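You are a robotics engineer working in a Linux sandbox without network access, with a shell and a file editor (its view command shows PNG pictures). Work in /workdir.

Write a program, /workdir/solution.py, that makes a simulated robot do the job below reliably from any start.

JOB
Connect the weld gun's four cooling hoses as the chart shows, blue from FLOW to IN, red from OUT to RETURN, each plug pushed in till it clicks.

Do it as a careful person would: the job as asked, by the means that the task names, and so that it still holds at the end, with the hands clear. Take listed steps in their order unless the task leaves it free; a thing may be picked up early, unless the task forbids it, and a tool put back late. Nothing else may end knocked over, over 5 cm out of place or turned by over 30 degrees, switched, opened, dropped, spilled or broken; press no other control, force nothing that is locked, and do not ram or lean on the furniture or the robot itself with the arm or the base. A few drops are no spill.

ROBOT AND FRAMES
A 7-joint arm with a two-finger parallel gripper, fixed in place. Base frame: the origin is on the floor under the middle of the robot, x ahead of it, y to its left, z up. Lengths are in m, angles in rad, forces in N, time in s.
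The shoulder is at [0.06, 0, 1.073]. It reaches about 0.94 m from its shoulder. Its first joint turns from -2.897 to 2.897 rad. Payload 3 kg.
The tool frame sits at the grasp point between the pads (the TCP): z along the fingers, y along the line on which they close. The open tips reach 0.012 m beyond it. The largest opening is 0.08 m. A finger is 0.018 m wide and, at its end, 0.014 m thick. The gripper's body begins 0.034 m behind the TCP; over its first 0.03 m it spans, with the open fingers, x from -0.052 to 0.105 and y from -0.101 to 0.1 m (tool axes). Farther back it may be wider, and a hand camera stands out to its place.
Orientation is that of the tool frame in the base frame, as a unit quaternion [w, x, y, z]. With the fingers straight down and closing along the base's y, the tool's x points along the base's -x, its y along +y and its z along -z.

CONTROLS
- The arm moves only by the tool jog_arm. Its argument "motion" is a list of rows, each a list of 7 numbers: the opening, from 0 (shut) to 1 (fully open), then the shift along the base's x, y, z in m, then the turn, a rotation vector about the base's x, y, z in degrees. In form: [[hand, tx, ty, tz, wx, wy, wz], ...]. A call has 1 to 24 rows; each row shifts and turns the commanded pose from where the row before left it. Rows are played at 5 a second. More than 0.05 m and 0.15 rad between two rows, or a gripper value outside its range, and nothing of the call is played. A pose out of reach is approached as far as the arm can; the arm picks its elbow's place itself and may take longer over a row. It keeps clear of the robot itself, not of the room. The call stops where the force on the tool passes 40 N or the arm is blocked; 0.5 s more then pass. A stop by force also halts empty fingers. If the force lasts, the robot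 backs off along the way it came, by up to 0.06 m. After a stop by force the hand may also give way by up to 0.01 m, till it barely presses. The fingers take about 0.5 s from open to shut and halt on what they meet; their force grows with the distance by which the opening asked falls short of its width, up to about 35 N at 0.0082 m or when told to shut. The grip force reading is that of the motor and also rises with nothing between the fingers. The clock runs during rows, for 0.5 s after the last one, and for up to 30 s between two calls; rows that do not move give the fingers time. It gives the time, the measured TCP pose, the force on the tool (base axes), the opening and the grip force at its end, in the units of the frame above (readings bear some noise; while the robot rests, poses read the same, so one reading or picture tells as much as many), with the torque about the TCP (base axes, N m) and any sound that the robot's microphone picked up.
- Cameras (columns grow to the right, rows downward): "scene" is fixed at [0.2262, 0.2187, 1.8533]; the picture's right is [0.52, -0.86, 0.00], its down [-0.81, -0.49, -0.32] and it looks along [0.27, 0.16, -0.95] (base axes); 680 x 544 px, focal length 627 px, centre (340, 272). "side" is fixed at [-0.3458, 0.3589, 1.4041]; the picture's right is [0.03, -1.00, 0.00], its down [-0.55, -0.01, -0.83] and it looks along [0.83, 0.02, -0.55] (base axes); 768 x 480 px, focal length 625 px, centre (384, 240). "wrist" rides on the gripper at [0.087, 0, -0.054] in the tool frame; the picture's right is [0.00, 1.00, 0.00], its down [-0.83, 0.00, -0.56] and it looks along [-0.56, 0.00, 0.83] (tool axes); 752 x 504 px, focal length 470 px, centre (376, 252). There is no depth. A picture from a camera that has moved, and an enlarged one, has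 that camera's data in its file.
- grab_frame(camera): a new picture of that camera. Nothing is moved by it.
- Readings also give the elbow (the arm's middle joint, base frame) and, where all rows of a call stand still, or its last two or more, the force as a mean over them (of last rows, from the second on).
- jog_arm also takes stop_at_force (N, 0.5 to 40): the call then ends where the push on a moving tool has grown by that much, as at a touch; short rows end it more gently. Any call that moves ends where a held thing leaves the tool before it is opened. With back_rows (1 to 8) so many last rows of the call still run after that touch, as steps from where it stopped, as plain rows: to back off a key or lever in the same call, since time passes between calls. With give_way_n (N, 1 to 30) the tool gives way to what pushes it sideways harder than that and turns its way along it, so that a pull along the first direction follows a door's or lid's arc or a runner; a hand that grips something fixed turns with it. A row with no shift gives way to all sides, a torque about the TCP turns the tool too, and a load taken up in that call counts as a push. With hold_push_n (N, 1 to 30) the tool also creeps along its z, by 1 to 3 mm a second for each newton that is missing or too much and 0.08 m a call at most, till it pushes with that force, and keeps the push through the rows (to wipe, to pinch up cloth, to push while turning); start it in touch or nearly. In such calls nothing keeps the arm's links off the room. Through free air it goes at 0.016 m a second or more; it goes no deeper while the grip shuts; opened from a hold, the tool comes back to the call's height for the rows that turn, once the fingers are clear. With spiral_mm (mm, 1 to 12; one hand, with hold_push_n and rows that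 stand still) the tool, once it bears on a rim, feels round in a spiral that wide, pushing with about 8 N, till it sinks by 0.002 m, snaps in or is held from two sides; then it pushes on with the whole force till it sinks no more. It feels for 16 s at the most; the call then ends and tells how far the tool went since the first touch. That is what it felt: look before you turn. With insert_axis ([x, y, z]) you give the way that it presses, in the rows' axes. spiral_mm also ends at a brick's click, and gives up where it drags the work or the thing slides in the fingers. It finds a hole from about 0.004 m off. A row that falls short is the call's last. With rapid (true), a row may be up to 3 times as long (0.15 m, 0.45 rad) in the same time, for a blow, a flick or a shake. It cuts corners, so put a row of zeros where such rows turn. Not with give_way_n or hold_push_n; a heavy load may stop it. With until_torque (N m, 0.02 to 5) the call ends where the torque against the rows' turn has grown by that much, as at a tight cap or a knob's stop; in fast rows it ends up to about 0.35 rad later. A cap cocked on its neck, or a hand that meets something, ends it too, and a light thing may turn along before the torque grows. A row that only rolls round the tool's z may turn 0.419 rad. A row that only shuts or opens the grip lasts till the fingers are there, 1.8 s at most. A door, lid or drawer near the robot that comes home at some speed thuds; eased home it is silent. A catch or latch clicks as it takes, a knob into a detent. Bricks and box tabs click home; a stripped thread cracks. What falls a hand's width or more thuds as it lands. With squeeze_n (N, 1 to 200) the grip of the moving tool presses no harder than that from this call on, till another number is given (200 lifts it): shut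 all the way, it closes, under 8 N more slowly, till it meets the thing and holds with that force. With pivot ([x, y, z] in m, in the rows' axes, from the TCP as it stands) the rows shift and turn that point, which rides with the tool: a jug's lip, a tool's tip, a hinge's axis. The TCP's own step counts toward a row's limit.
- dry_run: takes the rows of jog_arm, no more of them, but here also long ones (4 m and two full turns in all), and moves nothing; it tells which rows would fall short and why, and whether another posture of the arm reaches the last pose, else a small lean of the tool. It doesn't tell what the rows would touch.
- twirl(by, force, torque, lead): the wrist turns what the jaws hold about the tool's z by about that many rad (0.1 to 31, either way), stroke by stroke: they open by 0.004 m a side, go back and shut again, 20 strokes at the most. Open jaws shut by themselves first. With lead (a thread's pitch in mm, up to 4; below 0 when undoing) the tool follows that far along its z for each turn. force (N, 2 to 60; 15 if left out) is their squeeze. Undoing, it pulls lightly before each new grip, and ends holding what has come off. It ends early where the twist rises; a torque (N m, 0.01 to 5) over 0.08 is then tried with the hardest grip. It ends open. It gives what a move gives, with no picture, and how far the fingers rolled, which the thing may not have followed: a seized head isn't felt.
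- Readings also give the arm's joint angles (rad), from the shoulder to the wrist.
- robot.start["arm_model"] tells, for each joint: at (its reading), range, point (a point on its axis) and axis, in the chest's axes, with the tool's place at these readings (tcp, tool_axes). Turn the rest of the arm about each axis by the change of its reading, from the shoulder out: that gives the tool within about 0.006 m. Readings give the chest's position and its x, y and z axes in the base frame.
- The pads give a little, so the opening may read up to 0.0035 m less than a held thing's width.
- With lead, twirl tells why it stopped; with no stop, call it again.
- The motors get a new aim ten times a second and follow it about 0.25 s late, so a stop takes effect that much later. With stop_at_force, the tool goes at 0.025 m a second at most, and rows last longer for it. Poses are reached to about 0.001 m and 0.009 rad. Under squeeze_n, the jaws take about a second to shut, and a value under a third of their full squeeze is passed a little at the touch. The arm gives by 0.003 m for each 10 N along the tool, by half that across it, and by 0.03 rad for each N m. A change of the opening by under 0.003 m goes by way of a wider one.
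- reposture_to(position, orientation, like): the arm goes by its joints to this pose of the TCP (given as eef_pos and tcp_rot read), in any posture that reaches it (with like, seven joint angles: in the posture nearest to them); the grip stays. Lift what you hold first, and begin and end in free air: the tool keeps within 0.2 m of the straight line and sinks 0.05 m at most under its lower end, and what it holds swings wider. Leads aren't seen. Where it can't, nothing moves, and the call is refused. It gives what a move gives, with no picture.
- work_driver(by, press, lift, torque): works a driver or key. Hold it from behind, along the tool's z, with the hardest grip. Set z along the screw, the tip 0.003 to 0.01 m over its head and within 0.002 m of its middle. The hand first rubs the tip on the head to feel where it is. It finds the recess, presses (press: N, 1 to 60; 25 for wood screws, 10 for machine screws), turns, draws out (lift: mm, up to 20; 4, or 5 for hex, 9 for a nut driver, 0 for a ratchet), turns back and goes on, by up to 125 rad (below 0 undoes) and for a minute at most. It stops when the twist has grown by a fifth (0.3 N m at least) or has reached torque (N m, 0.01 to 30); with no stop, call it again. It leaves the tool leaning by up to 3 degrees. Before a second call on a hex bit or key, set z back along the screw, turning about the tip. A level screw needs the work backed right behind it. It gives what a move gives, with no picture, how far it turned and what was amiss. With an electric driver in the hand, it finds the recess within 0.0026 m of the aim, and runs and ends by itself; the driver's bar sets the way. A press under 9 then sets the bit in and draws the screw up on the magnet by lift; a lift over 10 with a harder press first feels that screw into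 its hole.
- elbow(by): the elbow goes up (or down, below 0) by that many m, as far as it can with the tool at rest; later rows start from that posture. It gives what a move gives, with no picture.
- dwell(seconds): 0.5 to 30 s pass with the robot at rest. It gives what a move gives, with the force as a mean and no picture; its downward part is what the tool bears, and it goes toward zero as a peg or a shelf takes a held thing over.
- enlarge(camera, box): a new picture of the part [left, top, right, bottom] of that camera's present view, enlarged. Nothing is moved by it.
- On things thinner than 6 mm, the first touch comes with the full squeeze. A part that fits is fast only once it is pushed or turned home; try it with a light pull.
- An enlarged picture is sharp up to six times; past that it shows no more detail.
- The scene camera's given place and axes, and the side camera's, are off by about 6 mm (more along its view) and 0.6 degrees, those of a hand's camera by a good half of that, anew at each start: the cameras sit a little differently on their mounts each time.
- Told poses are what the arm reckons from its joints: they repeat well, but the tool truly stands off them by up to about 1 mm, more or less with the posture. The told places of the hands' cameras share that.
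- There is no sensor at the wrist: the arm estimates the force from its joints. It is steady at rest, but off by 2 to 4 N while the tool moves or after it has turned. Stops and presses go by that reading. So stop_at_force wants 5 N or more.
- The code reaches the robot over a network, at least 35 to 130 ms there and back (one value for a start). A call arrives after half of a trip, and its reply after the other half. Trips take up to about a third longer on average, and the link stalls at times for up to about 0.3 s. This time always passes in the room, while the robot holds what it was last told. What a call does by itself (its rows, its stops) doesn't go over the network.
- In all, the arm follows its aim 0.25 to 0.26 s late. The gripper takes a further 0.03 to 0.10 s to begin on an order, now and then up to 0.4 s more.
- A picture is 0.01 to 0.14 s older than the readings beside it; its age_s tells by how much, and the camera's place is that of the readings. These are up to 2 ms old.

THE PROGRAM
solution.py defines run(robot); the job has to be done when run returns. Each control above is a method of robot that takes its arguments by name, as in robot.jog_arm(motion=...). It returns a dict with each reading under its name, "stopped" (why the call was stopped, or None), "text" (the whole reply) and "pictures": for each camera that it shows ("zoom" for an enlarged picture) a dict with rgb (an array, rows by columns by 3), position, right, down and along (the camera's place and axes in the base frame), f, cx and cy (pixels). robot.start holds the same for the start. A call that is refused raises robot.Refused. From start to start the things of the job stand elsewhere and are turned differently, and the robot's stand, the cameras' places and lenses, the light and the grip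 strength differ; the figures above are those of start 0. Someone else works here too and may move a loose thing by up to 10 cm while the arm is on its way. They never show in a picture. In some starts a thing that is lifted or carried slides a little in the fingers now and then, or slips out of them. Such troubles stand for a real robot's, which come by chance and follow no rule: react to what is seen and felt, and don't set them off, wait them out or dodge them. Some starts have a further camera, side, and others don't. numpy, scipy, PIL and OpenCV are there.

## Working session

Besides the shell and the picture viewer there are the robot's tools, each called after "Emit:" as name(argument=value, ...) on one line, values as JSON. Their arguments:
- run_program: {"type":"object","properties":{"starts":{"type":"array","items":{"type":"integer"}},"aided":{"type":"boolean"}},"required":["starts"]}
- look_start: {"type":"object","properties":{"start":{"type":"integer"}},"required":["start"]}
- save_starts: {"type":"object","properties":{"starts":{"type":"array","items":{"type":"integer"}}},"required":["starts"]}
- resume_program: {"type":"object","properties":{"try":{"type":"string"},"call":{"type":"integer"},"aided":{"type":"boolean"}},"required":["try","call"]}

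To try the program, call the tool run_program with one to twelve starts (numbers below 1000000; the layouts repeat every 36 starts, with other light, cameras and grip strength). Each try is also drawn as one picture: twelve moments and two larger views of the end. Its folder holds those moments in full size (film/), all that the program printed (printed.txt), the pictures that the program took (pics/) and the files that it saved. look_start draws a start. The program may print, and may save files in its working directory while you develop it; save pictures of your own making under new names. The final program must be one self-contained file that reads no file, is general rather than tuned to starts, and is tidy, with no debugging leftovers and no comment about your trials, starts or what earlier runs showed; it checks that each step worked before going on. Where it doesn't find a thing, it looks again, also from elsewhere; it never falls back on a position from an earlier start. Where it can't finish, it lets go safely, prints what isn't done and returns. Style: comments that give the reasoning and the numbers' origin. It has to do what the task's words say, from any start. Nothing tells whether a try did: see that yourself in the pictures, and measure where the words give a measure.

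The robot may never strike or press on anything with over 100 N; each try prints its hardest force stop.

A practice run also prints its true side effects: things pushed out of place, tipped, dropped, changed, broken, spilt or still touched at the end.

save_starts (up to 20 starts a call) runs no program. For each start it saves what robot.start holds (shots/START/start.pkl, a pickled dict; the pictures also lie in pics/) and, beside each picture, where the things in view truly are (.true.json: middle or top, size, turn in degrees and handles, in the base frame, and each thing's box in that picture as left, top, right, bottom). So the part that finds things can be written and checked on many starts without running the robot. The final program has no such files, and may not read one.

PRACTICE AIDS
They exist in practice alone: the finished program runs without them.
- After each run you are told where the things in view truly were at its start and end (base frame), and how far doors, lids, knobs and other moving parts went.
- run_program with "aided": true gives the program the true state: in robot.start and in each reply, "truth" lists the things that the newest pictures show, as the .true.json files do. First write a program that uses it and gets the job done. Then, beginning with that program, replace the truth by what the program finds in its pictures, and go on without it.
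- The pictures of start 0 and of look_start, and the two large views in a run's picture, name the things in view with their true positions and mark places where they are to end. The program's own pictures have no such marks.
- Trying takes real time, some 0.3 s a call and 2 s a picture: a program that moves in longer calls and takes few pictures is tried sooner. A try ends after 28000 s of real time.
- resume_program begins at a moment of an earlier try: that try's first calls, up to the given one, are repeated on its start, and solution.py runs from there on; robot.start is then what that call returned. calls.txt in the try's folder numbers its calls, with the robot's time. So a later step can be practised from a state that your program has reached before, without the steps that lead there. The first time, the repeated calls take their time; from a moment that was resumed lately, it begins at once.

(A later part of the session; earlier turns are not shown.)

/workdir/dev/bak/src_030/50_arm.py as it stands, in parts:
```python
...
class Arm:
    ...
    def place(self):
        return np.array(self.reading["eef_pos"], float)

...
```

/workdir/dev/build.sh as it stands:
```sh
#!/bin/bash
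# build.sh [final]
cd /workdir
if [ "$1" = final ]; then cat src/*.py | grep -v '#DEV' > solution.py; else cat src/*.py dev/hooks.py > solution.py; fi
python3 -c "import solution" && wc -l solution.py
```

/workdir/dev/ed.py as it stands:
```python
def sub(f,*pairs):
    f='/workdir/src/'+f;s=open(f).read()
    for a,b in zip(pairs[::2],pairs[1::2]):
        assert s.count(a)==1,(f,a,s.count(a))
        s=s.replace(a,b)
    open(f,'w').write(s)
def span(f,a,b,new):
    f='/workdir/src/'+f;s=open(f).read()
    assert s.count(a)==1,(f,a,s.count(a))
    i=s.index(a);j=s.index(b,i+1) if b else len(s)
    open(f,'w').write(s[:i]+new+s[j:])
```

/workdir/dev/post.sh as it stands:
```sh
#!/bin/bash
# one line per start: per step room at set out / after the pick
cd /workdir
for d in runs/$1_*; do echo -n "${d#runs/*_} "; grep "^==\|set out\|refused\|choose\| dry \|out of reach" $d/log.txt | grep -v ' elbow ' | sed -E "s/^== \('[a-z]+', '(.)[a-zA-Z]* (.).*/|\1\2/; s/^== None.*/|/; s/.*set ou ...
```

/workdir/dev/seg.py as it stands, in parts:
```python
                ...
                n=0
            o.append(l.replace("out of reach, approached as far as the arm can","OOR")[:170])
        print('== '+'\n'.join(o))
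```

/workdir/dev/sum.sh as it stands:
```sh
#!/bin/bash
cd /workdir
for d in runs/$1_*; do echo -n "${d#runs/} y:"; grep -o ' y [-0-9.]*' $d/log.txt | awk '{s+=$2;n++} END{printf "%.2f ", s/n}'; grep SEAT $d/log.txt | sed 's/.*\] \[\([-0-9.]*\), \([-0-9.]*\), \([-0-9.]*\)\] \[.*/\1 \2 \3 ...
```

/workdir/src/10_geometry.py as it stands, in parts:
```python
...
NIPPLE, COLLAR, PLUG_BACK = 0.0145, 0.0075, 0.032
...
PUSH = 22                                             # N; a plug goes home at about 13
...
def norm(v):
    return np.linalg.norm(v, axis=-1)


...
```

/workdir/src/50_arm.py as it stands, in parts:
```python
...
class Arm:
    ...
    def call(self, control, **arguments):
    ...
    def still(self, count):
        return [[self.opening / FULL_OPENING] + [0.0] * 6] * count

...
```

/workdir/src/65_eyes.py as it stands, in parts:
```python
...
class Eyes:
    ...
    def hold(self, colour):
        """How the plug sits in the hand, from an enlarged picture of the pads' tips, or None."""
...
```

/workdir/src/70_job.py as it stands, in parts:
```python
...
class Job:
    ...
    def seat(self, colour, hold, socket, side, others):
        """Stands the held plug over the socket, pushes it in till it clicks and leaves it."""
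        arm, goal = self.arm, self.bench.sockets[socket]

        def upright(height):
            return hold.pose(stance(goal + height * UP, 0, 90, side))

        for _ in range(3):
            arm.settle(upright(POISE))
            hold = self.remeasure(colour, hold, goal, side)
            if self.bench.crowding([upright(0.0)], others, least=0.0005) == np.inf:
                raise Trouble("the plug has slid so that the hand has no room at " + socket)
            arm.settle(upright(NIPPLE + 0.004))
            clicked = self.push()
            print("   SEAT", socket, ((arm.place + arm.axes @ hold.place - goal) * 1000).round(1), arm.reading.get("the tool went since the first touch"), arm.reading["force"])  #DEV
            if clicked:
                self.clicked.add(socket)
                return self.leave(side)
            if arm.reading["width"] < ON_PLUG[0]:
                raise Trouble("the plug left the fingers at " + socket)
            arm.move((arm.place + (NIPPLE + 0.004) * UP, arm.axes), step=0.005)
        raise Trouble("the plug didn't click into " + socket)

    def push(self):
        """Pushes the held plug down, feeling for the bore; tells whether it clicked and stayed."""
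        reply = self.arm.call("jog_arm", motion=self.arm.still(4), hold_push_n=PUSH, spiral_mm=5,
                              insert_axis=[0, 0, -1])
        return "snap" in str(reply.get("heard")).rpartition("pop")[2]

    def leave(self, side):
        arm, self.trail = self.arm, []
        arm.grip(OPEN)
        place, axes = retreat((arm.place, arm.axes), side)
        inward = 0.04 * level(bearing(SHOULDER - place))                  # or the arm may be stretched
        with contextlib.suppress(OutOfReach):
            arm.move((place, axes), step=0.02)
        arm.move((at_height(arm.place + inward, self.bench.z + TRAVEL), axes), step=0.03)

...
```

```bash
cd /workdir && cat > solution.py <<'E'
import numpy as np
def run(robot):
    def z():
        out=[]
        r=robot.grab_frame(camera='wrist')
        for t in r['truth']:
            out.append(t)
        return r
    r=z()
    T=r['truth']
    print(str(T)[:600])
    def plug():
        r=robot.grab_frame(camera='wrist')
        c=[t for t in r['truth'] if 'plug' in str(t.get('name'))]
        c.sort(key=lambda t:np.linalg.norm(np.array(t['middle'])-r['eef_pos']))
        return c[0]['middle']
    print(plug())
    for dz in (-1,-1,-1,-1,4,1,1,1,-3,-2,2):
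        r=robot.jog_arm(motion=[[0,0,0,dz/1000,0,0,0],[0]*7,[0]*7])
        print(dz,r['eef_pos'][2],r['force'],r.get('heard'),plug())
E
sed -n '173,178p' runs/052_start5/calls.txt | cut -c1-150
```

```text
173 358.9 s enlarge
174 360.3 s jog_arm
175 371.4 s jog_arm
176 372.6 s jog_arm
177 374.6 s jog_arm
178 376.7 s jog_arm
```

Emit:
resume_program(try="052_start5", call=175, aided=true)

```text
start 5: the program crashed; ended at 372 s after 2 calls; force stops 0; side effects: cool red hose a is still touched; picture: runs/053_start5/film.png
truly, at the start (base frame, m): blue hose middle [0.168, 0.386, 0.744]; blue hose plug middle [0.042, 0.516, 0.748], turned -135.0 degrees; blue hose plug middle [0.293, 0.255, 0.748], turned -135.0 degrees; red hose middle [0.212, 0.464, 0.744]; red hose plug middle [0.104, 0.61, 0.748], turned -143.0 degrees; red hose plug middle [0.318, 0.318, 0.748], turned -143.0 degrees; blue hose middle [0.573, 0.141, 0.744]; blue hose plug middle [0.464, 0.286, 0.748], turned -142.0 degrees; blue hose plug middle [0.68, -0.005, 0.748], turned -143.0 degrees; red hose middle [0.539, 0.111, 0.744]; red hose plug middle [0.427, 0.252, 0.748], turned -141.0 degrees; red hose plug middle [0.651, -0.032, 0.748], turned -141.0 degrees
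truly, at the end (base frame, m): blue hose middle [0.168, 0.386, 0.744]; blue hose plug middle [0.042, 0.516, 0.748], turned -135.0 degrees; blue hose plug middle [0.293, 0.255, 0.748], turned -135.0 degrees; red hose middle [0.577, 0.362, 0.9]; red hose plug middle [0.543, 0.423, 0.81], turned -123.0 degrees; red hose plug middle [0.639, 0.281, 0.815], turned 117.0 degrees; blue hose middle [0.573, 0.141, 0.744]; blue hose plug middle [0.464, 0.286, 0.748], turned -142.0 degrees; blue hose plug middle [0.68, -0.005, 0.748], turned -143.0 degrees; red hose middle [0.424, 0.499, 0.909]; red hose plug middle [0.337, 0.54, 0.831], turned 144.0 degrees; red hose plug middle [0.493, 0.474, 0.809], turned 171.0 degrees; hose chart middle [0.603, 0.601, 0.873], turned -49.0 degrees
[{'name': 'blue hose', 'centre': [0.168, 0.386, 0.744], 'corners': [[0.278, 0.27, 0.748], [0.278, 0.27, 0.748], [0.057, 0.501, 0.748], [0.057, 0.501, 0.748]], 'top_z': 0.748}, {'name': 'blue hose plug', 'centre': [0.042, 0.516, 0.748], 'size': [0.016, 0.016, 0.046], 'yaw': -135.0, 'tilt': 90, 'foot_top_z': [0.74, 0.756]}, {'name': 'blue hose plug', 'centre': [0.293, 0.255, 0.748], 'size': [0.016, 0.016, 0.046], 'yaw': -135.0, 'tilt': 90, 'foot_top_z': [0.74, 0.756]}, {'name': 'red hose', 'centre': [0.577, 0.362, 0.9], 'corners': [[0.639, 0.28, 0.836], [0.64, 0.281, 0.843], [0.538, 0.427, 0.896
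Traceback (most recent call last):
  File "solution.py", line 17, in run
    print(plug())
          ~~~~^^
  File "solution.py", line 15, in plug
    c.sort(key=lambda t:np.linalg.norm(np.array(t['middle'])-r['eef_pos']))
    ~~~~~~^^^^^^^^^^^^^^^^^^^^^^^^^^^^^^^^^^^^^^^^^^^^^^^^^^^^^^^^^^^^^^^^^
  File "solution.py", line 15, in <lambda>
    c.sort(key=lambda t:np.linalg.norm(np.array(t['middle'])-r['eef_pos']))
                                                ~^^^^^^^^^^
KeyError: 'middle'
```

```bash
cd /workdir && cat > solution.py <<'E'
import numpy as np
def run(robot):
    def plug():
        r=robot.grab_frame(camera='wrist')
        c=[t for t in r['truth'] if 'plug' in str(t.get('name'))]
        c.sort(key=lambda t:np.linalg.norm(np.array(t['centre'])-r['eef_pos']))
        return c[0]['centre'],c[0]['tilt'],c[0]['foot_top_z'],c[1]['tilt'],c[1]['foot_top_z']
    print(plug())
    for dz in (-1,-1,-1,-1,4,1,1,1,-3,-2,2):
        r=robot.jog_arm(motion=[[0,0,0,dz/1000,0,0,0],[0]*7,[0]*7])
        print(dz,r['eef_pos'][2],r['force'],r.get('heard'),plug())
    r=robot.jog_arm(motion=[[0.4,0,0,0,0,0,0]]*3)
    print(plug())
E
```

```text
(no output)
```

Emit:
resume_program(try="052_start5", call=175, aided=true)

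```text
start 5: the program crashed; ended at 372 s after 1 calls; force stops 0; side effects: cool red hose a is still touched; picture: runs/054_start5/film.png
truly, at the start (base frame, m): blue hose middle [0.168, 0.386, 0.744]; blue hose plug middle [0.042, 0.516, 0.748], turned -135.0 degrees; blue hose plug middle [0.293, 0.255, 0.748], turned -135.0 degrees; red hose middle [0.212, 0.464, 0.744]; red hose plug middle [0.104, 0.61, 0.748], turned -143.0 degrees; red hose plug middle [0.318, 0.318, 0.748], turned -143.0 degrees; blue hose middle [0.573, 0.141, 0.744]; blue hose plug middle [0.464, 0.286, 0.748], turned -142.0 degrees; blue hose plug middle [0.68, -0.005, 0.748], turned -143.0 degrees; red hose middle [0.539, 0.111, 0.744]; red hose plug middle [0.427, 0.252, 0.748], turned -141.0 degrees; red hose plug middle [0.651, -0.032, 0.748], turned -141.0 degrees
truly, at the end (base frame, m): blue hose middle [0.168, 0.386, 0.744]; blue hose plug middle [0.042, 0.516, 0.748], turned -135.0 degrees; blue hose plug middle [0.293, 0.255, 0.748], turned -135.0 degrees; red hose middle [0.577, 0.362, 0.9]; red hose plug middle [0.543, 0.423, 0.81], turned -123.0 degrees; red hose plug middle [0.639, 0.281, 0.815], turned 117.0 degrees; blue hose middle [0.573, 0.141, 0.744]; blue hose plug middle [0.464, 0.286, 0.748], turned -142.0 degrees; blue hose plug middle [0.68, -0.005, 0.748], turned -143.0 degrees; red hose middle [0.424, 0.499, 0.909]; red hose plug middle [0.337, 0.54, 0.831], turned 144.0 degrees; red hose plug middle [0.493, 0.474, 0.809], turned 171.0 degrees; hose chart middle [0.603, 0.601, 0.873], turned -49.0 degrees
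Traceback (most recent call last):
  File "solution.py", line 8, in run
    print(plug())
          ~~~~^^
  File "solution.py", line 6, in plug
    c.sort(key=lambda t:np.linalg.norm(np.array(t['centre'])-r['eef_pos']))
    ~~~~~~^^^^^^^^^^^^^^^^^^^^^^^^^^^^^^^^^^^^^^^^^^^^^^^^^^^^^^^^^^^^^^^^^
  File "solution.py", line 6, in <lambda>
    c.sort(key=lambda t:np.linalg.norm(np.array(t['centre'])-r['eef_pos']))
                                                             ~^^^^^^^^^^^
KeyError: 'eef_pos'
```

```bash
cd /workdir && sed -i "s/-r\['eef_pos'\]))/-robot.start['eef_pos']))/; s/c\[0\]\['tilt'\]/c[0].get('tilt')/; s/c\[1\]\['tilt'\]/c[1].get('tilt')/; s/\['foot_top_z'\]/.get('foot_top_z')/g" solution.py && cat solution.py | head -8
```

```text
import numpy as np
def run(robot):
    def plug():
        r=robot.grab_frame(camera='wrist')
        c=[t for t in r['truth'] if 'plug' in str(t.get('name'))]
        c.sort(key=lambda t:np.linalg.norm(np.array(t['centre'])-robot.start['eef_pos']))
        return c[0]['centre'],c[0].get('tilt'),c[0].get('foot_top_z'),c[1].get('tilt'),c[1].get('foot_top_z')
    print(plug())
```

Emit:
resume_program(try="052_start5", call=175, aided=true)

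```text
start 5: the program ran to its end; ended at 387 s after 25 calls; force stops 0; side effects: none; picture: runs/055_start5/film.png
truly, at the start (base frame, m): blue hose middle [0.168, 0.386, 0.744]; blue hose plug middle [0.042, 0.516, 0.748], turned -135.0 degrees; blue hose plug middle [0.293, 0.255, 0.748], turned -135.0 degrees; red hose middle [0.212, 0.464, 0.744]; red hose plug middle [0.104, 0.61, 0.748], turned -143.0 degrees; red hose plug middle [0.318, 0.318, 0.748], turned -143.0 degrees; blue hose middle [0.573, 0.141, 0.744]; blue hose plug middle [0.464, 0.286, 0.748], turned -142.0 degrees; blue hose plug middle [0.68, -0.005, 0.748], turned -143.0 degrees; red hose middle [0.539, 0.111, 0.744]; red hose plug middle [0.427, 0.252, 0.748], turned -141.0 degrees; red hose plug middle [0.651, -0.032, 0.748], turned -141.0 degrees
truly, at the end (base frame, m): blue hose middle [0.168, 0.386, 0.744]; blue hose plug middle [0.042, 0.516, 0.748], turned -135.0 degrees; blue hose plug middle [0.293, 0.255, 0.748], turned -135.0 degrees; red hose middle [0.578, 0.362, 0.902]; red hose plug middle [0.544, 0.423, 0.812], turned -123.0 degrees; red hose plug middle [0.639, 0.281, 0.815], turned 117.0 degrees; blue hose middle [0.573, 0.141, 0.744]; blue hose plug middle [0.464, 0.286, 0.748], turned -142.0 degrees; blue hose plug middle [0.68, -0.005, 0.748], turned -143.0 degrees; red hose middle [0.424, 0.499, 0.909]; red hose plug middle [0.337, 0.54, 0.831], turned 144.0 degrees; red hose plug middle [0.493, 0.474, 0.809], turned 171.0 degrees; hose chart middle [0.603, 0.601, 0.873], turned -49.0 degrees
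([0.543, 0.423, 0.81], 4, [0.787, 0.834], 1, [0.786, 0.832])
-1 0.8268 [-0.3, 0.9, -2.7] None ([0.543, 0.423, 0.81], 4, [0.787, 0.834], 1, [0.786, 0.832])
-1 0.8268 [-0.6, 0.8, 0.2] None ([0.543, 0.423, 0.81], 4, [0.787, 0.834], 1, [0.786, 0.832])
-1 0.8268 [-1.0, 0.4, 2.4] None ([0.543, 0.423, 0.81], 4, [0.787, 0.834], 1, [0.786, 0.832])
-1 0.8268 [-1.4, 0.1, 4.5] None ([0.543, 0.423, 0.81], 4, [0.787, 0.834], 1, [0.786, 0.832])
4 0.8268 [-0.2, 1.3, -5.5] None ([0.543, 0.423, 0.81], 4, [0.787, 0.834], 1, [0.786, 0.832])
1 0.8268 [-1.0, 0.0, -9.5] None ([0.543, 0.423, 0.81], 3, [0.787, 0.834], 1, [0.786, 0.832])
1 0.8271 [-1.7, -0.6, -13.5] None ([0.543, 0.423, 0.811], 3, [0.787, 0.834], 1, [0.786, 0.832])
1 0.8285 [-1.7, -0.7, -12.8] None ([0.543, 0.423, 0.812], 3, [0.788, 0.836], 1, [0.786, 0.832])
-3 0.8286 [-2.5, -1.4, -7.7] None ([0.543, 0.423, 0.812], 3, [0.789, 0.836], 1, [0.786, 0.832])
-2 0.8286 [-3.3, -2.0, -3.8] None ([0.543, 0.423, 0.812], 3, [0.789, 0.836], 1, [0.786, 0.832])
2 0.8286 [-2.9, -1.8, -5.8] None ([0.544, 0.423, 0.812], 3, [0.789, 0.836], 1, [0.786, 0.832])
([0.544, 0.423, 0.812], 2, [0.789, 0.836], 1, [0.786, 0.832])
```

```bash
cd /workdir && python3 - <<'E'
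s=open('solution.py').read()
s=s[:s.index('    for dz')]+'''
    def show(n,r): print(n,r['time'],r['eef_pos'],r['force'],r.get('mean force'),r.get('heard'),(r['stopped'] or '')[:40],plug()[:3])
    show('push22',robot.jog_arm(motion=[[0]*7]*4,hold_push_n=22,insert_axis=[0,0,-1]))
    show('push22',robot.jog_arm(motion=[[0]*7]*4,hold_push_n=22,insert_axis=[0,0,-1]))
    show('push28',robot.jog_arm(motion=[[0]*7]*4,hold_push_n=28,insert_axis=[0,0,-1]))
    show('still',robot.jog_arm(motion=[[0]*7]*2))
    show('open',robot.jog_arm(motion=[[0.4,0,0,0,0,0,0]]*3))
'''
open('solution.py','w').write(s)
E
```

```text
(no output)
```

Emit:
resume_program(try="052_start5", call=175, aided=true)

```text
start 5: the program ran to its end; ended at 379 s after 11 calls; force stops 0; side effects: none; picture: runs/056_start5/film.png
truly, at the start (base frame, m): blue hose middle [0.168, 0.386, 0.744]; blue hose plug middle [0.042, 0.516, 0.748], turned -135.0 degrees; blue hose plug middle [0.293, 0.255, 0.748], turned -135.0 degrees; red hose middle [0.212, 0.464, 0.744]; red hose plug middle [0.104, 0.61, 0.748], turned -143.0 degrees; red hose plug middle [0.318, 0.318, 0.748], turned -143.0 degrees; blue hose middle [0.573, 0.141, 0.744]; blue hose plug middle [0.464, 0.286, 0.748], turned -142.0 degrees; blue hose plug middle [0.68, -0.005, 0.748], turned -143.0 degrees; red hose middle [0.539, 0.111, 0.744]; red hose plug middle [0.427, 0.252, 0.748], turned -141.0 degrees; red hose plug middle [0.651, -0.032, 0.748], turned -141.0 degrees
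truly, at the end (base frame, m): blue hose middle [0.168, 0.386, 0.744]; blue hose plug middle [0.042, 0.516, 0.748], turned -135.0 degrees; blue hose plug middle [0.293, 0.255, 0.748], turned -135.0 degrees; red hose middle [0.58, 0.365, 0.9]; red hose plug middle [0.544, 0.423, 0.809], turned -123.0 degrees; blue hose middle [0.573, 0.141, 0.744]; blue hose plug middle [0.464, 0.286, 0.748], turned -142.0 degrees; blue hose plug middle [0.68, -0.005, 0.748], turned -143.0 degrees; red hose middle [0.424, 0.499, 0.909]; red hose plug middle [0.337, 0.54, 0.831], turned 144.0 degrees; red hose plug middle [0.493, 0.474, 0.809], turned 171.0 degrees; hose chart middle [0.603, 0.601, 0.873], turned -49.0 degrees
([0.543, 0.423, 0.81], 4, [0.787, 0.834], 1, [0.786, 0.832])
push22 372.9 [0.5413, 0.4205, 0.8251] [-4.1, -2.1, 21.6] [-3.47, -1.65, 14.4] None  ([0.544, 0.423, 0.809], 2, [0.786, 0.832])
push22 374.3 [0.5414, 0.4206, 0.825] [-4.0, -2.0, 21.7] [-4.03, -1.98, 21.7] None  ([0.544, 0.423, 0.809], 2, [0.786, 0.832])
push28 375.7 [0.5421, 0.4208, 0.8246] [-3.8, -3.6, 27.5] [-3.96, -3.58, 26.33] None  ([0.544, 0.423, 0.809], 1, [0.786, 0.832])
still 376.7 [0.5421, 0.4208, 0.8246] [-3.8, -3.6, 27.5] [-3.77, -3.65, 27.49] None  ([0.544, 0.423, 0.809], 1, [0.786, 0.832])
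open 378.6 [0.5421, 0.4211, 0.8242] [-1.0, 0.5, -2.5] [-1.54, 0.26, -2.25] None  ([0.544, 0.423, 0.809], 1, [0.786, 0.832])
```

```bash
cd /workdir && python3 - <<'E'
exec(open('/workdir/dev/ed.py').read())
sub('70_job.py','''            clicked = self.push()
''','''            heard = self.push(spiral_mm=5)
''','''            if clicked:
''','''            if arm.place[2] < upright(NIPPLE / 2)[0][2]:
                heard += self.push()      # a plug that went in askew sticks 1 or 2 mm short at first
                print("      again", heard, ((arm.place + arm.axes @ hold.place - goal) * 1000).round(1), arm.reading["force"])  #DEV
            if "snap" in heard.rpartition("pop")[2]:      # it clicked in, and not out again
''')
span('70_job.py','    def push(self):','    def leave(self','''    def push(self, **feel):
        """Pushes the held plug down; returns what was heard."""
        reply = self.arm.call("jog_arm", motion=self.arm.still(4), hold_push_n=PUSH, insert_axis=[0, 0, -1], **feel)
        return str(reply.get("heard"))

''')
E
dev/build.sh
```

```text
1668 solution.py
```

Emit:
run_program(starts=[7203,7206,7208,7210,7212,7214,7215,7217,7218,7221])

```text
start 7203: the program ran to its end; ended at 561 s after 301 calls; force stops 0; side effects: none; picture: runs/057_start7203/film.png
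truly, at the start (base frame, m): blue hose middle [0.253, 0.469, 0.746]; blue hose plug middle [0.15, 0.616, 0.748], turned -144.0 degrees; blue hose plug middle [0.349, 0.315, 0.748], turned 33.0 degrees; red hose middle [0.302, 0.458, 0.744]; red hose plug middle [0.138, 0.535, 0.748], turned -115.0 degrees; red hose plug middle [0.465, 0.379, 0.748], turned -115.0 degrees; blue hose middle [0.732, 0.143, 0.744]; blue hose plug middle [0.582, 0.244, 0.748], turned -123.0 degrees; blue hose plug middle [0.882, 0.041, 0.748], turned -123.0 degrees; red hose middle [0.538, 0.135, 0.744]; red hose plug middle [0.429, 0.279, 0.748], turned -142.0 degrees; red hose plug middle [0.646, -0.01, 0.748], turned -142.0 degrees
truly, at the end (base frame, m): blue hose middle [0.517, 0.476, 0.91]; blue hose plug middle [0.486, 0.547, 0.831], turned 130.0 degrees; blue hose plug middle [0.554, 0.393, 0.809], turned 71.0 degrees; red hose middle [0.525, 0.471, 0.91]; red hose plug middle [0.443, 0.504, 0.831], turned 134.0 degrees; red hose plug middle [0.599, 0.438, 0.809], turned 116.0 degrees; blue hose middle [0.646, 0.327, 0.907]; blue hose plug middle [0.705, 0.285, 0.815], turned -166.0 degrees; blue hose plug middle [0.605, 0.342, 0.809], turned 41.0 degrees; red hose middle [0.689, 0.333, 0.9]; red hose plug middle [0.65, 0.387, 0.809], turned -106.0 degrees; red hose plug middle [0.745, 0.245, 0.815], turned 119.0 degrees
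draw [432 -49   4] [-31.   0. -31.] [ 378 -165   20] 0.0 0.43
all four hoses are connected

start 7206: the program ran to its end; ended at 615 s after 314 calls; force stops 0; side effects: none; picture: runs/057_start7206/film.png
truly, at the start (base frame, m): blue hose middle [0.144, 0.554, 0.744]; blue hose plug middle [0.007, 0.672, 0.748], turned -130.0 degrees; blue hose plug middle [0.281, 0.435, 0.748], turned -130.0 degrees; red hose middle [0.261, 0.551, 0.744]; red hose plug middle [0.153, 0.696, 0.748], turned -143.0 degrees; red hose plug middle [0.367, 0.404, 0.748], turned -143.0 degrees; blue hose middle [0.618, 0.211, 0.744]; blue hose plug middle [0.499, 0.348, 0.748], turned -138.0 degrees; blue hose plug middle [0.736, 0.073, 0.748], turned -138.0 degrees; red hose middle [0.511, 0.172, 0.744]; red hose plug middle [0.408, 0.321, 0.748], turned -145.0 degrees; red hose plug middle [0.612, 0.022, 0.748], turned -145.0 degrees
truly, at the end (base frame, m): blue hose middle [0.557, 0.404, 0.904]; blue hose plug middle [0.598, 0.391, 0.815], turned -117.0 degrees; blue hose plug middle [0.5, 0.448, 0.809], turned 124.0 degrees; red hose middle [0.586, 0.433, 0.901]; red hose plug middle [0.639, 0.351, 0.815], turned -67.0 degrees; red hose plug middle [0.545, 0.493, 0.809], turned 47.0 degrees; blue hose middle [0.414, 0.582, 0.911]; blue hose plug middle [0.38, 0.653, 0.831], turned 122.0 degrees; blue hose plug middle [0.448, 0.5, 0.809], turned 91.0 degrees; red hose middle [0.417, 0.59, 0.909]; red hose plug middle [0.337, 0.61, 0.831], turned 171.0 degrees; red hose plug middle [0.493, 0.544, 0.809], turned 74.0 degrees
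draw [-64 -23 133] [-102.   32. -102.] [-115 -125  171] 31.506833152462846 2.2
all four hoses are connected

start 7208: the program ran to its end; ended at 694 s after 354 calls; force stops 0; side effects: none; picture: runs/057_start7208/film.png
truly, at the start (base frame, m): blue hose middle [0.281, 0.446, 0.744]; blue hose plug middle [0.139, 0.559, 0.748], turned -127.0 degrees; blue hose plug middle [0.422, 0.332, 0.748], turned -128.0 degrees; red hose middle [0.372, 0.425, 0.747]; red hose plug middle [0.225, 0.529, 0.748], turned 94.0 degrees; red hose plug middle [0.497, 0.29, 0.748], turned -130.0 degrees; blue hose middle [0.656, 0.089, 0.744]; blue hose plug middle [0.535, 0.223, 0.748], turned -137.0 degrees; blue hose plug middle [0.776, -0.047, 0.748], turned -138.0 degrees; red hose middle [0.656, -0.033, 0.744]; red hose plug middle [0.545, 0.111, 0.748], turned -142.0 degrees; red hose plug middle [0.764, -0.177, 0.748], turned -142.0 degrees
truly, at the end (base frame, m): blue hose middle [0.672, 0.23, 0.905]; blue hose plug middle [0.605, 0.271, 0.809], turned 40.0 degrees; blue hose plug middle [0.705, 0.214, 0.815], turned -120.0 degrees; red hose middle [0.697, 0.261, 0.903]; red hose plug middle [0.65, 0.317, 0.809], turned -147.0 degrees; red hose plug middle [0.745, 0.174, 0.815], turned 105.0 degrees; blue hose middle [0.517, 0.408, 0.909]; blue hose plug middle [0.486, 0.476, 0.831], turned 164.0 degrees; blue hose plug middle [0.554, 0.322, 0.809], turned 83.0 degrees; red hose middle [0.529, 0.392, 0.909]; red hose plug middle [0.443, 0.434, 0.831], turned 133.0 degrees; red hose plug middle [0.6, 0.367, 0.809], turned 147.0 degrees; hose chart middle [0.653, 0.528, 0.873], turned -42.0 degrees
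draw [-345 -112    4] [-31.   0. -31.] [-362 -190   20] 0.0 0.42
trying again: the hand met something on its way down
draw [ -59 -114    4] [-27.   0. -27.] [ -83 -190   20] 0.0 0.44
trying again: the fingers shut to 12.8 mm, not on one plug or hose
all four hoses are connected

start 7210: the program ran to its end; ended at 576 s after 303 calls; force stops 0; side effects: none; picture: runs/057_start7210/film.png
truly, at the start (base frame, m): blue hose middle [0.328, 0.614, 0.744]; blue hose plug middle [0.215, 0.756, 0.748], turned -141.0 degrees; blue hose plug middle [0.44, 0.472, 0.748], turned -141.0 degrees; red hose middle [0.339, 0.526, 0.747]; red hose plug middle [0.188, 0.629, 0.748], turned -123.0 degrees; red hose plug middle [0.49, 0.429, 0.748], turned 56.0 degrees; blue hose middle [0.675, 0.193, 0.747]; blue hose plug middle [0.541, 0.314, 0.748], turned 48.0 degrees; blue hose plug middle [0.808, 0.07, 0.748], turned -152.0 degrees; red hose middle [0.741, 0.15, 0.744]; red hose plug middle [0.632, 0.292, 0.748], turned -140.0 degrees; red hose plug middle [0.848, 0.005, 0.748], turned -138.0 degrees
truly, at the end (base frame, m): blue hose middle [0.554, 0.508, 0.911]; blue hose plug middle [0.59, 0.428, 0.809], turned -88.0 degrees; blue hose plug middle [0.521, 0.582, 0.831], turned -43.0 degrees; red hose middle [0.556, 0.507, 0.908]; red hose plug middle [0.479, 0.54, 0.831], turned 161.0 degrees; red hose plug middle [0.635, 0.474, 0.809], turned 64.0 degrees; blue hose middle [0.707, 0.336, 0.905]; blue hose plug middle [0.641, 0.378, 0.809], turned 47.0 degrees; blue hose plug middle [0.74, 0.32, 0.815], turned -141.0 degrees; red hose middle [0.725, 0.367, 0.9]; red hose plug middle [0.686, 0.423, 0.809], turned -136.0 degrees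; red hose plug middle [0.78, 0.281, 0.815], turned 103.0 degrees
draw [  98 -116    4] [-55.   0. -55.] [  78 -190   20] 0.0 0.68
all four hoses are connected

start 7212: the program ran to its end; ended at 562 s after 300 calls; force stops 0; side effects: none; picture: runs/057_start7212/film.png
truly, at the start (base frame, m): blue hose middle [0.223, 0.368, 0.744]; blue hose plug middle [0.094, 0.495, 0.748], turned -134.0 degrees; blue hose plug middle [0.351, 0.24, 0.748], turned -134.0 degrees; red hose middle [0.392, 0.374, 0.744]; red hose plug middle [0.27, 0.508, 0.748], turned -135.0 degrees; red hose plug middle [0.502, 0.228, 0.748], turned -146.0 degrees; blue hose middle [0.577, 0.184, 0.744]; blue hose plug middle [0.472, 0.332, 0.748], turned -147.0 degrees; blue hose plug middle [0.69, 0.042, 0.748], turned -140.0 degrees; red hose middle [0.681, 0.035, 0.744]; red hose plug middle [0.526, 0.13, 0.748], turned -119.0 degrees; red hose plug middle [0.839, -0.051, 0.748], turned -119.0 degrees
truly, at the end (base frame, m): blue hose middle [0.485, 0.434, 0.912]; blue hose plug middle [0.45, 0.511, 0.831], turned 120.0 degrees; blue hose plug middle [0.519, 0.358, 0.809], turned 93.0 degrees; red hose middle [0.671, 0.275, 0.902]; red hose plug middle [0.615, 0.352, 0.809], turned 46.0 degrees; red hose plug middle [0.709, 0.21, 0.815], turned -52.0 degrees; blue hose middle [0.612, 0.292, 0.907]; blue hose plug middle [0.67, 0.25, 0.815], turned 179.0 degrees; blue hose plug middle [0.57, 0.307, 0.809], turned 37.0 degrees; red hose middle [0.488, 0.429, 0.909]; red hose plug middle [0.408, 0.469, 0.831], turned 143.0 degrees; red hose plug middle [0.564, 0.403, 0.809], turned 104.0 degrees
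draw [  26 -145    4] [-97.   0. -97.] [  12 -190   20] 0.0 1.35
all four hoses are connected

start 7214: the program ran to its end; ended at 656 s after 330 calls; force stops 0; side effects: none; picture: runs/057_start7214/film.png
truly, at the start (base frame, m): blue hose middle [0.534, 0.392, 0.744]; blue hose plug middle [0.412, 0.526, 0.748], turned -137.0 degrees; blue hose plug middle [0.654, 0.257, 0.748], turned -137.0 degrees; red hose middle [0.396, 0.403, 0.744]; red hose plug middle [0.266, 0.529, 0.748], turned -134.0 degrees; red hose plug middle [0.524, 0.274, 0.748], turned -134.0 degrees; blue hose middle [0.717, 0.177, 0.744]; blue hose plug middle [0.584, 0.304, 0.748], turned -126.0 degrees; blue hose plug middle [0.873, 0.086, 0.748], turned -126.0 degrees; red hose middle [0.749, 0.083, 0.744]; red hose plug middle [0.596, 0.18, 0.748], turned -122.0 degrees; red hose plug middle [0.9, -0.016, 0.748], turned -122.0 degrees
truly, at the end (base frame, m): blue hose middle [0.742, 0.299, 0.905]; blue hose plug middle [0.776, 0.285, 0.815], turned 59.0 degrees; blue hose plug middle [0.676, 0.342, 0.809], turned -139.0 degrees; red hose middle [0.592, 0.472, 0.911]; red hose plug middle [0.514, 0.504, 0.831], turned 145.0 degrees; red hose plug middle [0.67, 0.438, 0.809], turned 86.0 degrees; blue hose middle [0.578, 0.464, 0.911]; blue hose plug middle [0.556, 0.547, 0.831], turned -161.0 degrees; blue hose plug middle [0.625, 0.393, 0.809], turned 92.0 degrees; red hose middle [0.76, 0.333, 0.9]; red hose plug middle [0.721, 0.387, 0.809], turned -117.0 degrees; red hose plug middle [0.815, 0.245, 0.815], turned 87.0 degrees
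draw [287 -87   4] [-205.    0. -205.] [ 306 -165   20] 0.0 1.13
draw [  67 -113    4] [-68.   0. -68.] [  48 -190   20] 0.0 1.57
all four hoses are connected

start 7215: the program ran to its end; ended at 515 s after 277 calls; force stops 0; side effects: none; picture: runs/057_start7215/film.png
truly, at the start (base frame, m): blue hose middle [0.192, 0.534, 0.744]; blue hose plug middle [0.097, 0.688, 0.748], turned -148.0 degrees; blue hose plug middle [0.286, 0.379, 0.748], turned -148.0 degrees; red hose middle [0.24, 0.559, 0.744]; red hose plug middle [0.137, 0.708, 0.748], turned -145.0 degrees; red hose plug middle [0.341, 0.409, 0.748], turned -145.0 degrees; blue hose middle [0.48, 0.191, 0.744]; blue hose plug middle [0.374, 0.337, 0.748], turned -143.0 degrees; blue hose plug middle [0.586, 0.044, 0.748], turned -143.0 degrees; red hose middle [0.576, 0.159, 0.744]; red hose plug middle [0.456, 0.294, 0.748], turned -138.0 degrees; red hose plug middle [0.695, 0.022, 0.748], turned -138.0 degrees
truly, at the end (base frame, m): blue hose middle [0.574, 0.399, 0.907]; blue hose plug middle [0.634, 0.355, 0.815], turned -164.0 degrees; blue hose plug middle [0.534, 0.413, 0.809], turned 37.0 degrees; red hose middle [0.619, 0.401, 0.901]; red hose plug middle [0.579, 0.458, 0.809], turned -142.0 degrees; red hose plug middle [0.674, 0.316, 0.815], turned 113.0 degrees; blue hose middle [0.444, 0.547, 0.91]; blue hose plug middle [0.415, 0.617, 0.831], turned 156.0 degrees; blue hose plug middle [0.484, 0.464, 0.809], turned 94.0 degrees; red hose middle [0.455, 0.539, 0.91]; red hose plug middle [0.529, 0.509, 0.809], turned -54.0 degrees; red hose plug middle [0.372, 0.575, 0.831], turned -34.0 degrees
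all four hoses are connected

start 7217: the program ran to its end; ended at 521 s after 280 calls; force stops 0; side effects: none; picture: runs/057_start7217/film.png
truly, at the start (base frame, m): blue hose middle [0.335, 0.364, 0.744]; blue hose plug middle [0.211, 0.495, 0.748], turned -136.0 degrees; blue hose plug middle [0.459, 0.231, 0.748], turned -136.0 degrees; red hose middle [0.439, 0.426, 0.744]; red hose plug middle [0.289, 0.527, 0.748], turned -123.0 degrees; red hose plug middle [0.588, 0.323, 0.748], turned -123.0 degrees; blue hose middle [0.617, 0.195, 0.744]; blue hose plug middle [0.483, 0.316, 0.748], turned -131.0 degrees; blue hose plug middle [0.751, 0.072, 0.748], turned -131.0 degrees; red hose middle [0.542, 0.186, 0.744]; red hose plug middle [0.42, 0.319, 0.748], turned -137.0 degrees; red hose plug middle [0.663, 0.051, 0.748], turned -137.0 degrees
truly, at the end (base frame, m): blue hose middle [0.665, 0.372, 0.905]; blue hose plug middle [0.606, 0.413, 0.809], turned -58.0 degrees; blue hose plug middle [0.705, 0.356, 0.815], turned 97.0 degrees; red hose middle [0.689, 0.399, 0.901]; red hose plug middle [0.745, 0.316, 0.815], turned -62.0 degrees; red hose plug middle [0.651, 0.458, 0.809], turned 61.0 degrees; blue hose middle [0.519, 0.544, 0.911]; blue hose plug middle [0.486, 0.618, 0.831], turned 131.0 degrees; blue hose plug middle [0.554, 0.464, 0.809], turned 96.0 degrees; red hose middle [0.521, 0.55, 0.909]; red hose plug middle [0.443, 0.575, 0.831], turned -175.0 degrees; red hose plug middle [0.6, 0.509, 0.809], turned 115.0 degrees
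all four hoses are connected

start 7218: the program ran to its end; ended at 544 s after 294 calls; force stops 0; side effects: none; picture: runs/057_start7218/film.png
truly, at the start (base frame, m): blue hose middle [0.498, 0.503, 0.744]; blue hose plug middle [0.368, 0.628, 0.748], turned -133.0 degrees; blue hose plug middle [0.627, 0.375, 0.748], turned -133.0 degrees; red hose middle [0.404, 0.474, 0.744]; red hose plug middle [0.277, 0.603, 0.748], turned -135.0 degrees; red hose plug middle [0.53, 0.344, 0.748], turned -135.0 degrees; blue hose middle [0.754, 0.168, 0.744]; blue hose plug middle [0.64, 0.308, 0.748], turned -140.0 degrees; blue hose plug middle [0.866, 0.026, 0.748], turned -140.0 degrees; red hose middle [0.638, 0.254, 0.744]; red hose plug middle [0.546, 0.41, 0.748], turned -149.0 degrees; red hose plug middle [0.728, 0.097, 0.748], turned -149.0 degrees
truly, at the end (base frame, m): blue hose middle [0.718, 0.402, 0.906]; blue hose plug middle [0.676, 0.413, 0.809], turned -143.0 degrees; blue hose plug middle [0.776, 0.356, 0.815], turned 89.0 degrees; red hose middle [0.593, 0.553, 0.91]; red hose plug middle [0.514, 0.575, 0.831], turned 148.0 degrees; red hose plug middle [0.67, 0.509, 0.809], turned 72.0 degrees; blue hose middle [0.588, 0.55, 0.911]; blue hose plug middle [0.556, 0.618, 0.831], turned 171.0 degrees; blue hose plug middle [0.625, 0.464, 0.809], turned 90.0 degrees; red hose middle [0.76, 0.403, 0.9]; red hose plug middle [0.721, 0.458, 0.809], turned -139.0 degrees; red hose plug middle [0.815, 0.316, 0.815], turned 82.0 degrees
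draw [-279  -98    4] [-42.   0. -42.] [-360 -165   20] 0.0 0.75
all four hoses are connected

start 7221: the program ran to its end; ended at 515 s after 282 calls; force stops 0; side effects: none; picture: runs/057_start7221/film.png
truly, at the start (base frame, m): blue hose middle [0.25, 0.474, 0.744]; blue hose plug middle [0.139, 0.62, 0.748], turned -138.0 degrees; blue hose plug middle [0.376, 0.347, 0.748], turned -138.0 degrees; red hose middle [0.32, 0.441, 0.744]; red hose plug middle [0.192, 0.568, 0.748], turned -138.0 degrees; red hose plug middle [0.423, 0.289, 0.748], turned -140.0 degrees; blue hose middle [0.68, 0.157, 0.744]; blue hose plug middle [0.556, 0.288, 0.748], turned -136.0 degrees; blue hose plug middle [0.804, 0.025, 0.748], turned -136.0 degrees; red hose middle [0.601, 0.069, 0.744]; red hose plug middle [0.46, 0.182, 0.748], turned -128.0 degrees; red hose plug middle [0.742, -0.046, 0.748], turned -128.0 degrees
truly, at the end (base frame, m): blue hose middle [0.51, 0.47, 0.91]; blue hose plug middle [0.485, 0.547, 0.831], turned 167.0 degrees; blue hose plug middle [0.554, 0.393, 0.809], turned 88.0 degrees; red hose middle [0.697, 0.334, 0.901]; red hose plug middle [0.65, 0.387, 0.809], turned -141.0 degrees; red hose plug middle [0.745, 0.245, 0.815], turned 113.0 degrees; blue hose middle [0.646, 0.332, 0.906]; blue hose plug middle [0.605, 0.342, 0.809], turned -142.0 degrees; blue hose plug middle [0.705, 0.285, 0.815], turned 45.0 degrees; red hose middle [0.525, 0.468, 0.91]; red hose plug middle [0.443, 0.505, 0.831], turned 149.0 degrees; red hose plug middle [0.599, 0.438, 0.809], turned 127.0 degrees
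all four hoses are connected
```

```bash
cd /workdir && grep -H '  call\|trying\|hooked\|refused' runs/057*/log.txt | grep -v 'elbow' | sed 's/runs\/057_start//; s/\/log.txt//; s/out of reach, approached as far as the arm can/OOR/' | cut -c1-190; dev/post.sh 057; dev/sum.sh 057
```

```text
7203:      call 59 force [-4.0, -6.5, 21.2]
7203:      call 86 force [-1.6, -4.5, 20.2]
7203:      call 113 force [-11.1, -5.4, 22.5]
7203:      call 139 force [-3.8, -4.5, 21.2]
7203:      call 167 force [1.7, -3.9, 19.5]
7203:      call 194 force [-3.1, -4.8, 21.1]
7203:      call 224 421.0 jog_arm  {'OOR': 'row 1 (row 1: the arm is stretched; short by 0.006 m and 0.0 rad)'} [0.0, 0.3, -0.3] [0.8527, 0.0603, 0.9977]
7203:      call 257 force [-3.6, -2.4, 22.3]
7203:      call 284 force [-3.2, 0.5, 21.0]
7206:      call 66 force [4.5, -7.2, 23.1]
7206:      call 118 force [0.5, -3.0, 22.1]
7206:      call 151 force [-3.1, -0.3, 22.9]
7206:      call 178 force [-4.0, -3.4, 21.7]
7206:      call 205 force [-6.4, -6.7, 24.2]
7206:      call 232 force [-0.1, -9.4, 21.3]
7206:      call 234 466.2 jog_arm  {'OOR': 'row 6 (row 6: the arm is stretched; short by 0.018 m and 0.0 rad)'} [1.8, -0.9, -3.7] [0.3124, 0.6979, 0.8737]
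7206:      call 235 467.0 jog_arm  {'OOR': 'row 1 (row 1: the arm is stretched; short by 0.011 m and 0.0 rad)'} [1.8, -1.1, -2.7] [0.3124, 0.698, 0.8747]
7206:      call 236 468.2 jog_arm  {'OOR': 'row 1 (row 1: the arm is stretched; short by 0.008 m and 0.0 rad)'} [0.8, -2.6, -2.2] [0.3094, 0.6991, 0.8792]
7206:      call 237 469.0 jog_arm  {'OOR': 'row 1 (row 1: the arm is stretched; short by 0.017 m and 0.017 rad)'} [1.0, 0.1, -1.8] [0.3086, 0.6994, 0.88]
7206:      call 238 469.9 jog_arm  {'OOR': 'row 1 (row 1: the arm is stretched; short by 0.016 m and 0.017 rad)'} [-0.1, -0.2, -2.4] [0.3076, 0.6989, 0.8806]
7206:      call 271 force [-8.5, -1.2, 23.3]
7206:      call 297 force [-0.8, 0.7, 21.7]
7208:      call 65 force [-1.3, -1.8, 22.8]
7208:      call 91 force [-8.2, -3.9, 22.0]
7208:      call 141 274.1 jog_arm stopped in row 11: the force on the tool changed by as much as was asked; the commanded po {} [-0.7, -0.9, 2.3] [0.181, 0.4604, 0.7607]
7208:trying again: the hand met something on its way down
7208:trying again: the fingers shut to 12.8 mm, not on one plug or hose
7208:      call 199 force [-11.8, -3.0, 21.2]
7208:      call 201 412.4 jog_arm  {'OOR': 'row 6 (row 6: the arm is stretched; short by 0.017 m and 0.0 rad)'} [-3.1, 0.3, 0.5] [0.7785, 0.0989, 0.8576]
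7208:      call 202 413.1 jog_arm  {'OOR': 'row 1 (row 1: the arm is stretched; short by 0.011 m and 0.0 rad)'} [-6.9, -0.2, 0.4] [0.7789, 0.0975, 0.8589]
7208:      call 203 413.9 jog_arm  {'OOR': 'row 1 (row 1: the arm is stretched; short by 0.009 m and 0.0 rad)'} [-5.5, -0.6, -0.8] [0.7788, 0.0966, 0.8606]
7208:      call 204 414.6 jog_arm  {'OOR': 'row 1 (row 1: the arm is stretched; short by 0.008 m and 0.0 rad)'} [-5.7, -0.4, -0.5] [0.7792, 0.0944, 0.8624]
7208:      call 205 415.5 jog_arm  {'OOR': 'row 1 (row 1: the arm is stretched; short by 0.015 m and 0.017 rad)'} [-5.1, -0.7, 0.6] [0.7792, 0.0929, 0.8641]
7208:      call 229 force [-5.2, -1.1, 21.4]
7208:      call 256 force [-8.5, -0.8, 20.2]
7208:      call 284 force [-2.3, -5.5, 21.5]
7208:      call 311 force [-0.4, -1.5, 21.2]
7208:      call 337 force [-7.1, -0.3, 21.7]
7210:      call 59 force [-4.4, -4.9, 20.3]
7210:      call 85 force [-6.4, -1.2, 20.8]
7210:      call 112 force [-9.2, -0.8, 21.4]
7210:      call 138 force [-5.8, -2.4, 21.3]
7210:      call 174 force [-8.1, -1.0, 21.2]
7210:      call 203 force [-3.3, -4.3, 21.9]
7210:      call 259 force [-7.7, -3.5, 21.3]
7210:      call 286 force [-6.5, -0.7, 21.0]
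7212:      call 57 force [-4.5, -5.8, 22.8]
7212:      call 84 force [-7.7, -0.2, 20.9]
7212:      call 139 force [-10.7, -1.7, 22.9]
7212:      call 166 force [-5.3, -1.0, 21.8]
7212:      call 192 force [-1.6, 0.1, 21.2]
7212:      call 221 force [-4.9, -6.4, 21.3]
7212:      call 256 force [-1.9, 0.7, 20.0]
7212:      call 283 force [-6.8, -1.5, 19.1]
7214:      call 60 force [-6.0, -9.2, 20.7]
7214:      call 87 force [-5.1, -2.2, 20.5]
7214:      call 113 force [-8.0, 1.6, 20.5]
7214:      call 140 force [-6.0, -2.4, 20.0]
7214:      call 170 329.3 jog_arm  {'OOR': 'row 12 (row 12: the arm is stretched; short by 0.006 m and 0.0 rad)'} [0.5, -0.2, 0.3] [0.8321, 0.117, 1.0528]
7214:      call 195 force [-6.6, 0.8, 21.3]
7214:      call 222 force [-5.9, -9.1, 20.7]
7214:      call 284 force [-7.1, -1.8, 20.9]
7214:      call 313 force [-7.2, -0.1, 19.5]
7215:      call 67 force [-3.0, -3.8, 22.9]
7215:      call 93 force [-4.7, -1.9, 22.2]
7215:      call 120 force [-8.4, -2.5, 22.6]
7215:      call 147 force [-0.7, -3.6, 17.5]
7215:      call 175 force [-4.6, -1.5, 22.3]
7215:      call 200 force [-0.6, -4.8, 21.8]
7215:      call 235 force [-0.1, 1.4, 19.5]
7215:      call 260 force [-3.7, -0.1, 21.8]
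7217:      call 59 force [1.1, -5.8, 21.9]
7217:      call 86 force [-4.4, -2.7, 21.4]
7217:      call 123 force [-11.7, -0.7, 21.5]
7217:      call 149 force [-2.6, -1.6, 22.1]
7217:      call 180 force [-4.4, -5.7, 23.0]
7217:      call 208 force [-2.7, -8.8, 22.9]
7217:      call 236 force [-1.7, -2.2, 22.7]
7217:      call 263 force [-6.3, -4.6, 22.3]
7218:      call 58 force [-3.6, -8.6, 22.5]
7218:      call 83 force [-5.3, 0.0, 21.1]
7218:      call 112 force [-13.3, -1.0, 22.2]
7218:      call 138 force [-10.6, -3.7, 20.5]
7218:      call 166 force [-8.6, -2.0, 20.7]
7218:      call 193 force [-4.6, -10.2, 22.6]
7218:      call 248 force [-4.6, 2.1, 20.6]
7218:      call 277 force [-8.6, 1.7, 22.0]
7221:      call 68 force [-3.4, -3.3, 21.3]
7221:      call 95 force [-5.3, -2.5, 22.3]
7221:      call 125 force [-9.8, -3.6, 21.6]
7221:      call 152 force [-7.9, -3.2, 23.2]
7221:      call 180 force [-6.3, -1.9, 20.3]
7221:      call 209 force [-2.9, -3.2, 23.1]
7221:      call 237 force [-5.7, 0.0, 22.8]
7221:      call 265 force [-4.5, -1.1, 22.7]
start7203 |tO 9:-.04 >0:-inf |R1 1:.24 >7:.23 |gO 0:.64 >0:.64 |R2 0:.40 >0:.37 |F1 0:.38 >0:.3 |tI 0:.27 >1:.24 |F2 1:.33 OOR |F2 0:.23 >0:.2 |gI 1:.40 >5:.22 | 
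start7206 |tO 4:.15 >4:.08 |R1 0:.75 |R1 0:.33 >3:.05 |gO 0:.20 >0:.21 |R2 0:.31 >3:.18 |F1 3:.49 >2:.43 |tI 0:.21 >0:.17 OOR OOR OOR OOR OOR |F2 8:.36 >8:.38 |gI 0:.13 >1:.16 | 
start7208 |tO 0:.17 >0:.18 |R1 0:.43 >0:.53 |gO 0:.42 |gO 0:.05 |gO 1:.29 |gO 0:.43 >0:.43 OOR OOR OOR OOR OOR |R2 0:.63 >0:.54 |F1 0:.32 >0:.32 |tI 1:.07 >0:-inf |F2 0:.14 >0:-inf |gI 0:.40 >0:.4 | 
start7210 |tO 0:.23 >0:.12 |R1 3:.21 >5:.19 |gO 0:.50 >0:.56 |R2 0:.61 >0:.58 |F1 0:-inf >0:.09 |tI 1:.26 >0:.23 |F2 0:.72 |F2 0:.34 >0:.28 |gI 0:.23 >6:.21 | 
start7212 |tO 2:.14 >2:.1 |R1 0:.31 >0:.3 |gO 0:.32 |gO 0:.32 >0:.31 |R2 0:.23 >0:.34 |F1 1:.03 >1:.03 |tI 1:.32 >1:.23 |F2 0:.29 >0:.29 |gI 1:.31 >0:.34 | 
start7214 |tO 0:.24 >0:.21 |R1 5:.27 >0:.26 |gO 0:.50 >0:.53 |R2 0:.55 >0:.62 |F1 1:.47 OOR |F1 0:.67 >0:.65 |tI 1:.29 >1:.25 |F2 1:.75 |F2 0:.38 >0:.21 |gI 4:.43 >0:.33 | 
start7215 |tO 0:.04 >0:.03 |R1 0:.22 >0:.37 |gO 0:.47 >0:.47 |R2 0:.42 >1:.33 |F1 0:.27 >0:.3 |tI 0:.28 >0:.23 |F2 5:.29 >0:-.24 |gI 1:.31 >0:.24 | 
start7217 |tO 0:.23 >4:.24 |R1 3:.17 >2:.33 |gO 0:.17 >0:.18 |R2 0:.51 >0:.45 |F1 0:.45 >0:.61 |tI 0:.24 >0:.24 |F2 6:.12 >6:.11 |gI 1:.22 >0:.22 | 
start7218 |tO 0:.33 >0:.27 |R1 3:.30 >0:.16 |gO 0:.55 >0:.55 |R2 0:.49 >1:.46 |F1 5:.26 >1:.31 |tI 0:.28 >0:.28 |F2 0:.79 |F2 0:.31 >0:.28 |gI 7:.23 >8:.23 | 
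start7221 |tO 8:.17 >2:.2 |R1 1:.72 >3:.59 |gO 0:.44 >0:.45 |R2 0:.64 >0:.49 |F1 0:.33 >0:.34 |tI 0:.31 >0:.29 |F2 0:.18 >0:.17 |gI 0:.34 >0:.34 | 
057_start7203 y:-0.03 0.1/6 0.2/6 0.3/6 0.1/6 0.3/9 0.5/9 0.2/6 0.3/6  oor 1 dry 0 looks 12
057_start7206 y:-0.39 0.5/6 0.4/6 0.4/6 0.9/6 1.6/6 0.3/6 0.3/6 0.6/6  oor 6 dry 0 looks 14
057_start7208 y:-0.29 0.3/9 0.4/9 0.5/6 0.4/6 0.4/6 0.3/6 0.4/9 0.4/7  oor 7 dry 0 looks 17
057_start7210 y:0.31 0.2/12 0.6/9 0.2/6 0.1/6 0.1/6 0.3/6 0.5/6 0.3/7  oor 1 dry 0 looks 12
057_start7212 y:-0.07 0.6/9 0.4/6 0.2/6 0.3/6 0.1/10 0.3/6 0.3/9 0.2/6  oor 1 dry 0 looks 12
057_start7214 y:-0.26 0.5/7 1.0/6 0.2/6 0.1/9 0.4/6 1.6/6 0.1/6 0.9/7  oor 2 dry 0 looks 14
057_start7215 y:-0.35 0.2/6 0.4/6 3.2/14 2.3/2 0.2/6 2.0/14 0.2/9 0.4/6  oor 1 dry 0 looks 11
057_start7217 y:0.19 0.4/6 0.1/6 0.3/9 0.3/6 0.2/6 0.6/6 0.5/6 0.5/6  oor 0 dry 0 looks 10
057_start7218 y:-0.26 0.3/6 0.1/6 0.3/13 0.2/6 3.3/14 0.3/10 0.1/6 0.3/9  oor 1 dry 0 looks 11
057_start7221 y:-0.41 0.4/6 0.3/6 0.5/6 0.3/9 0.3/6 0.5/9 0.5/6 0.4/9  oor 0 dry 0 looks 10
```

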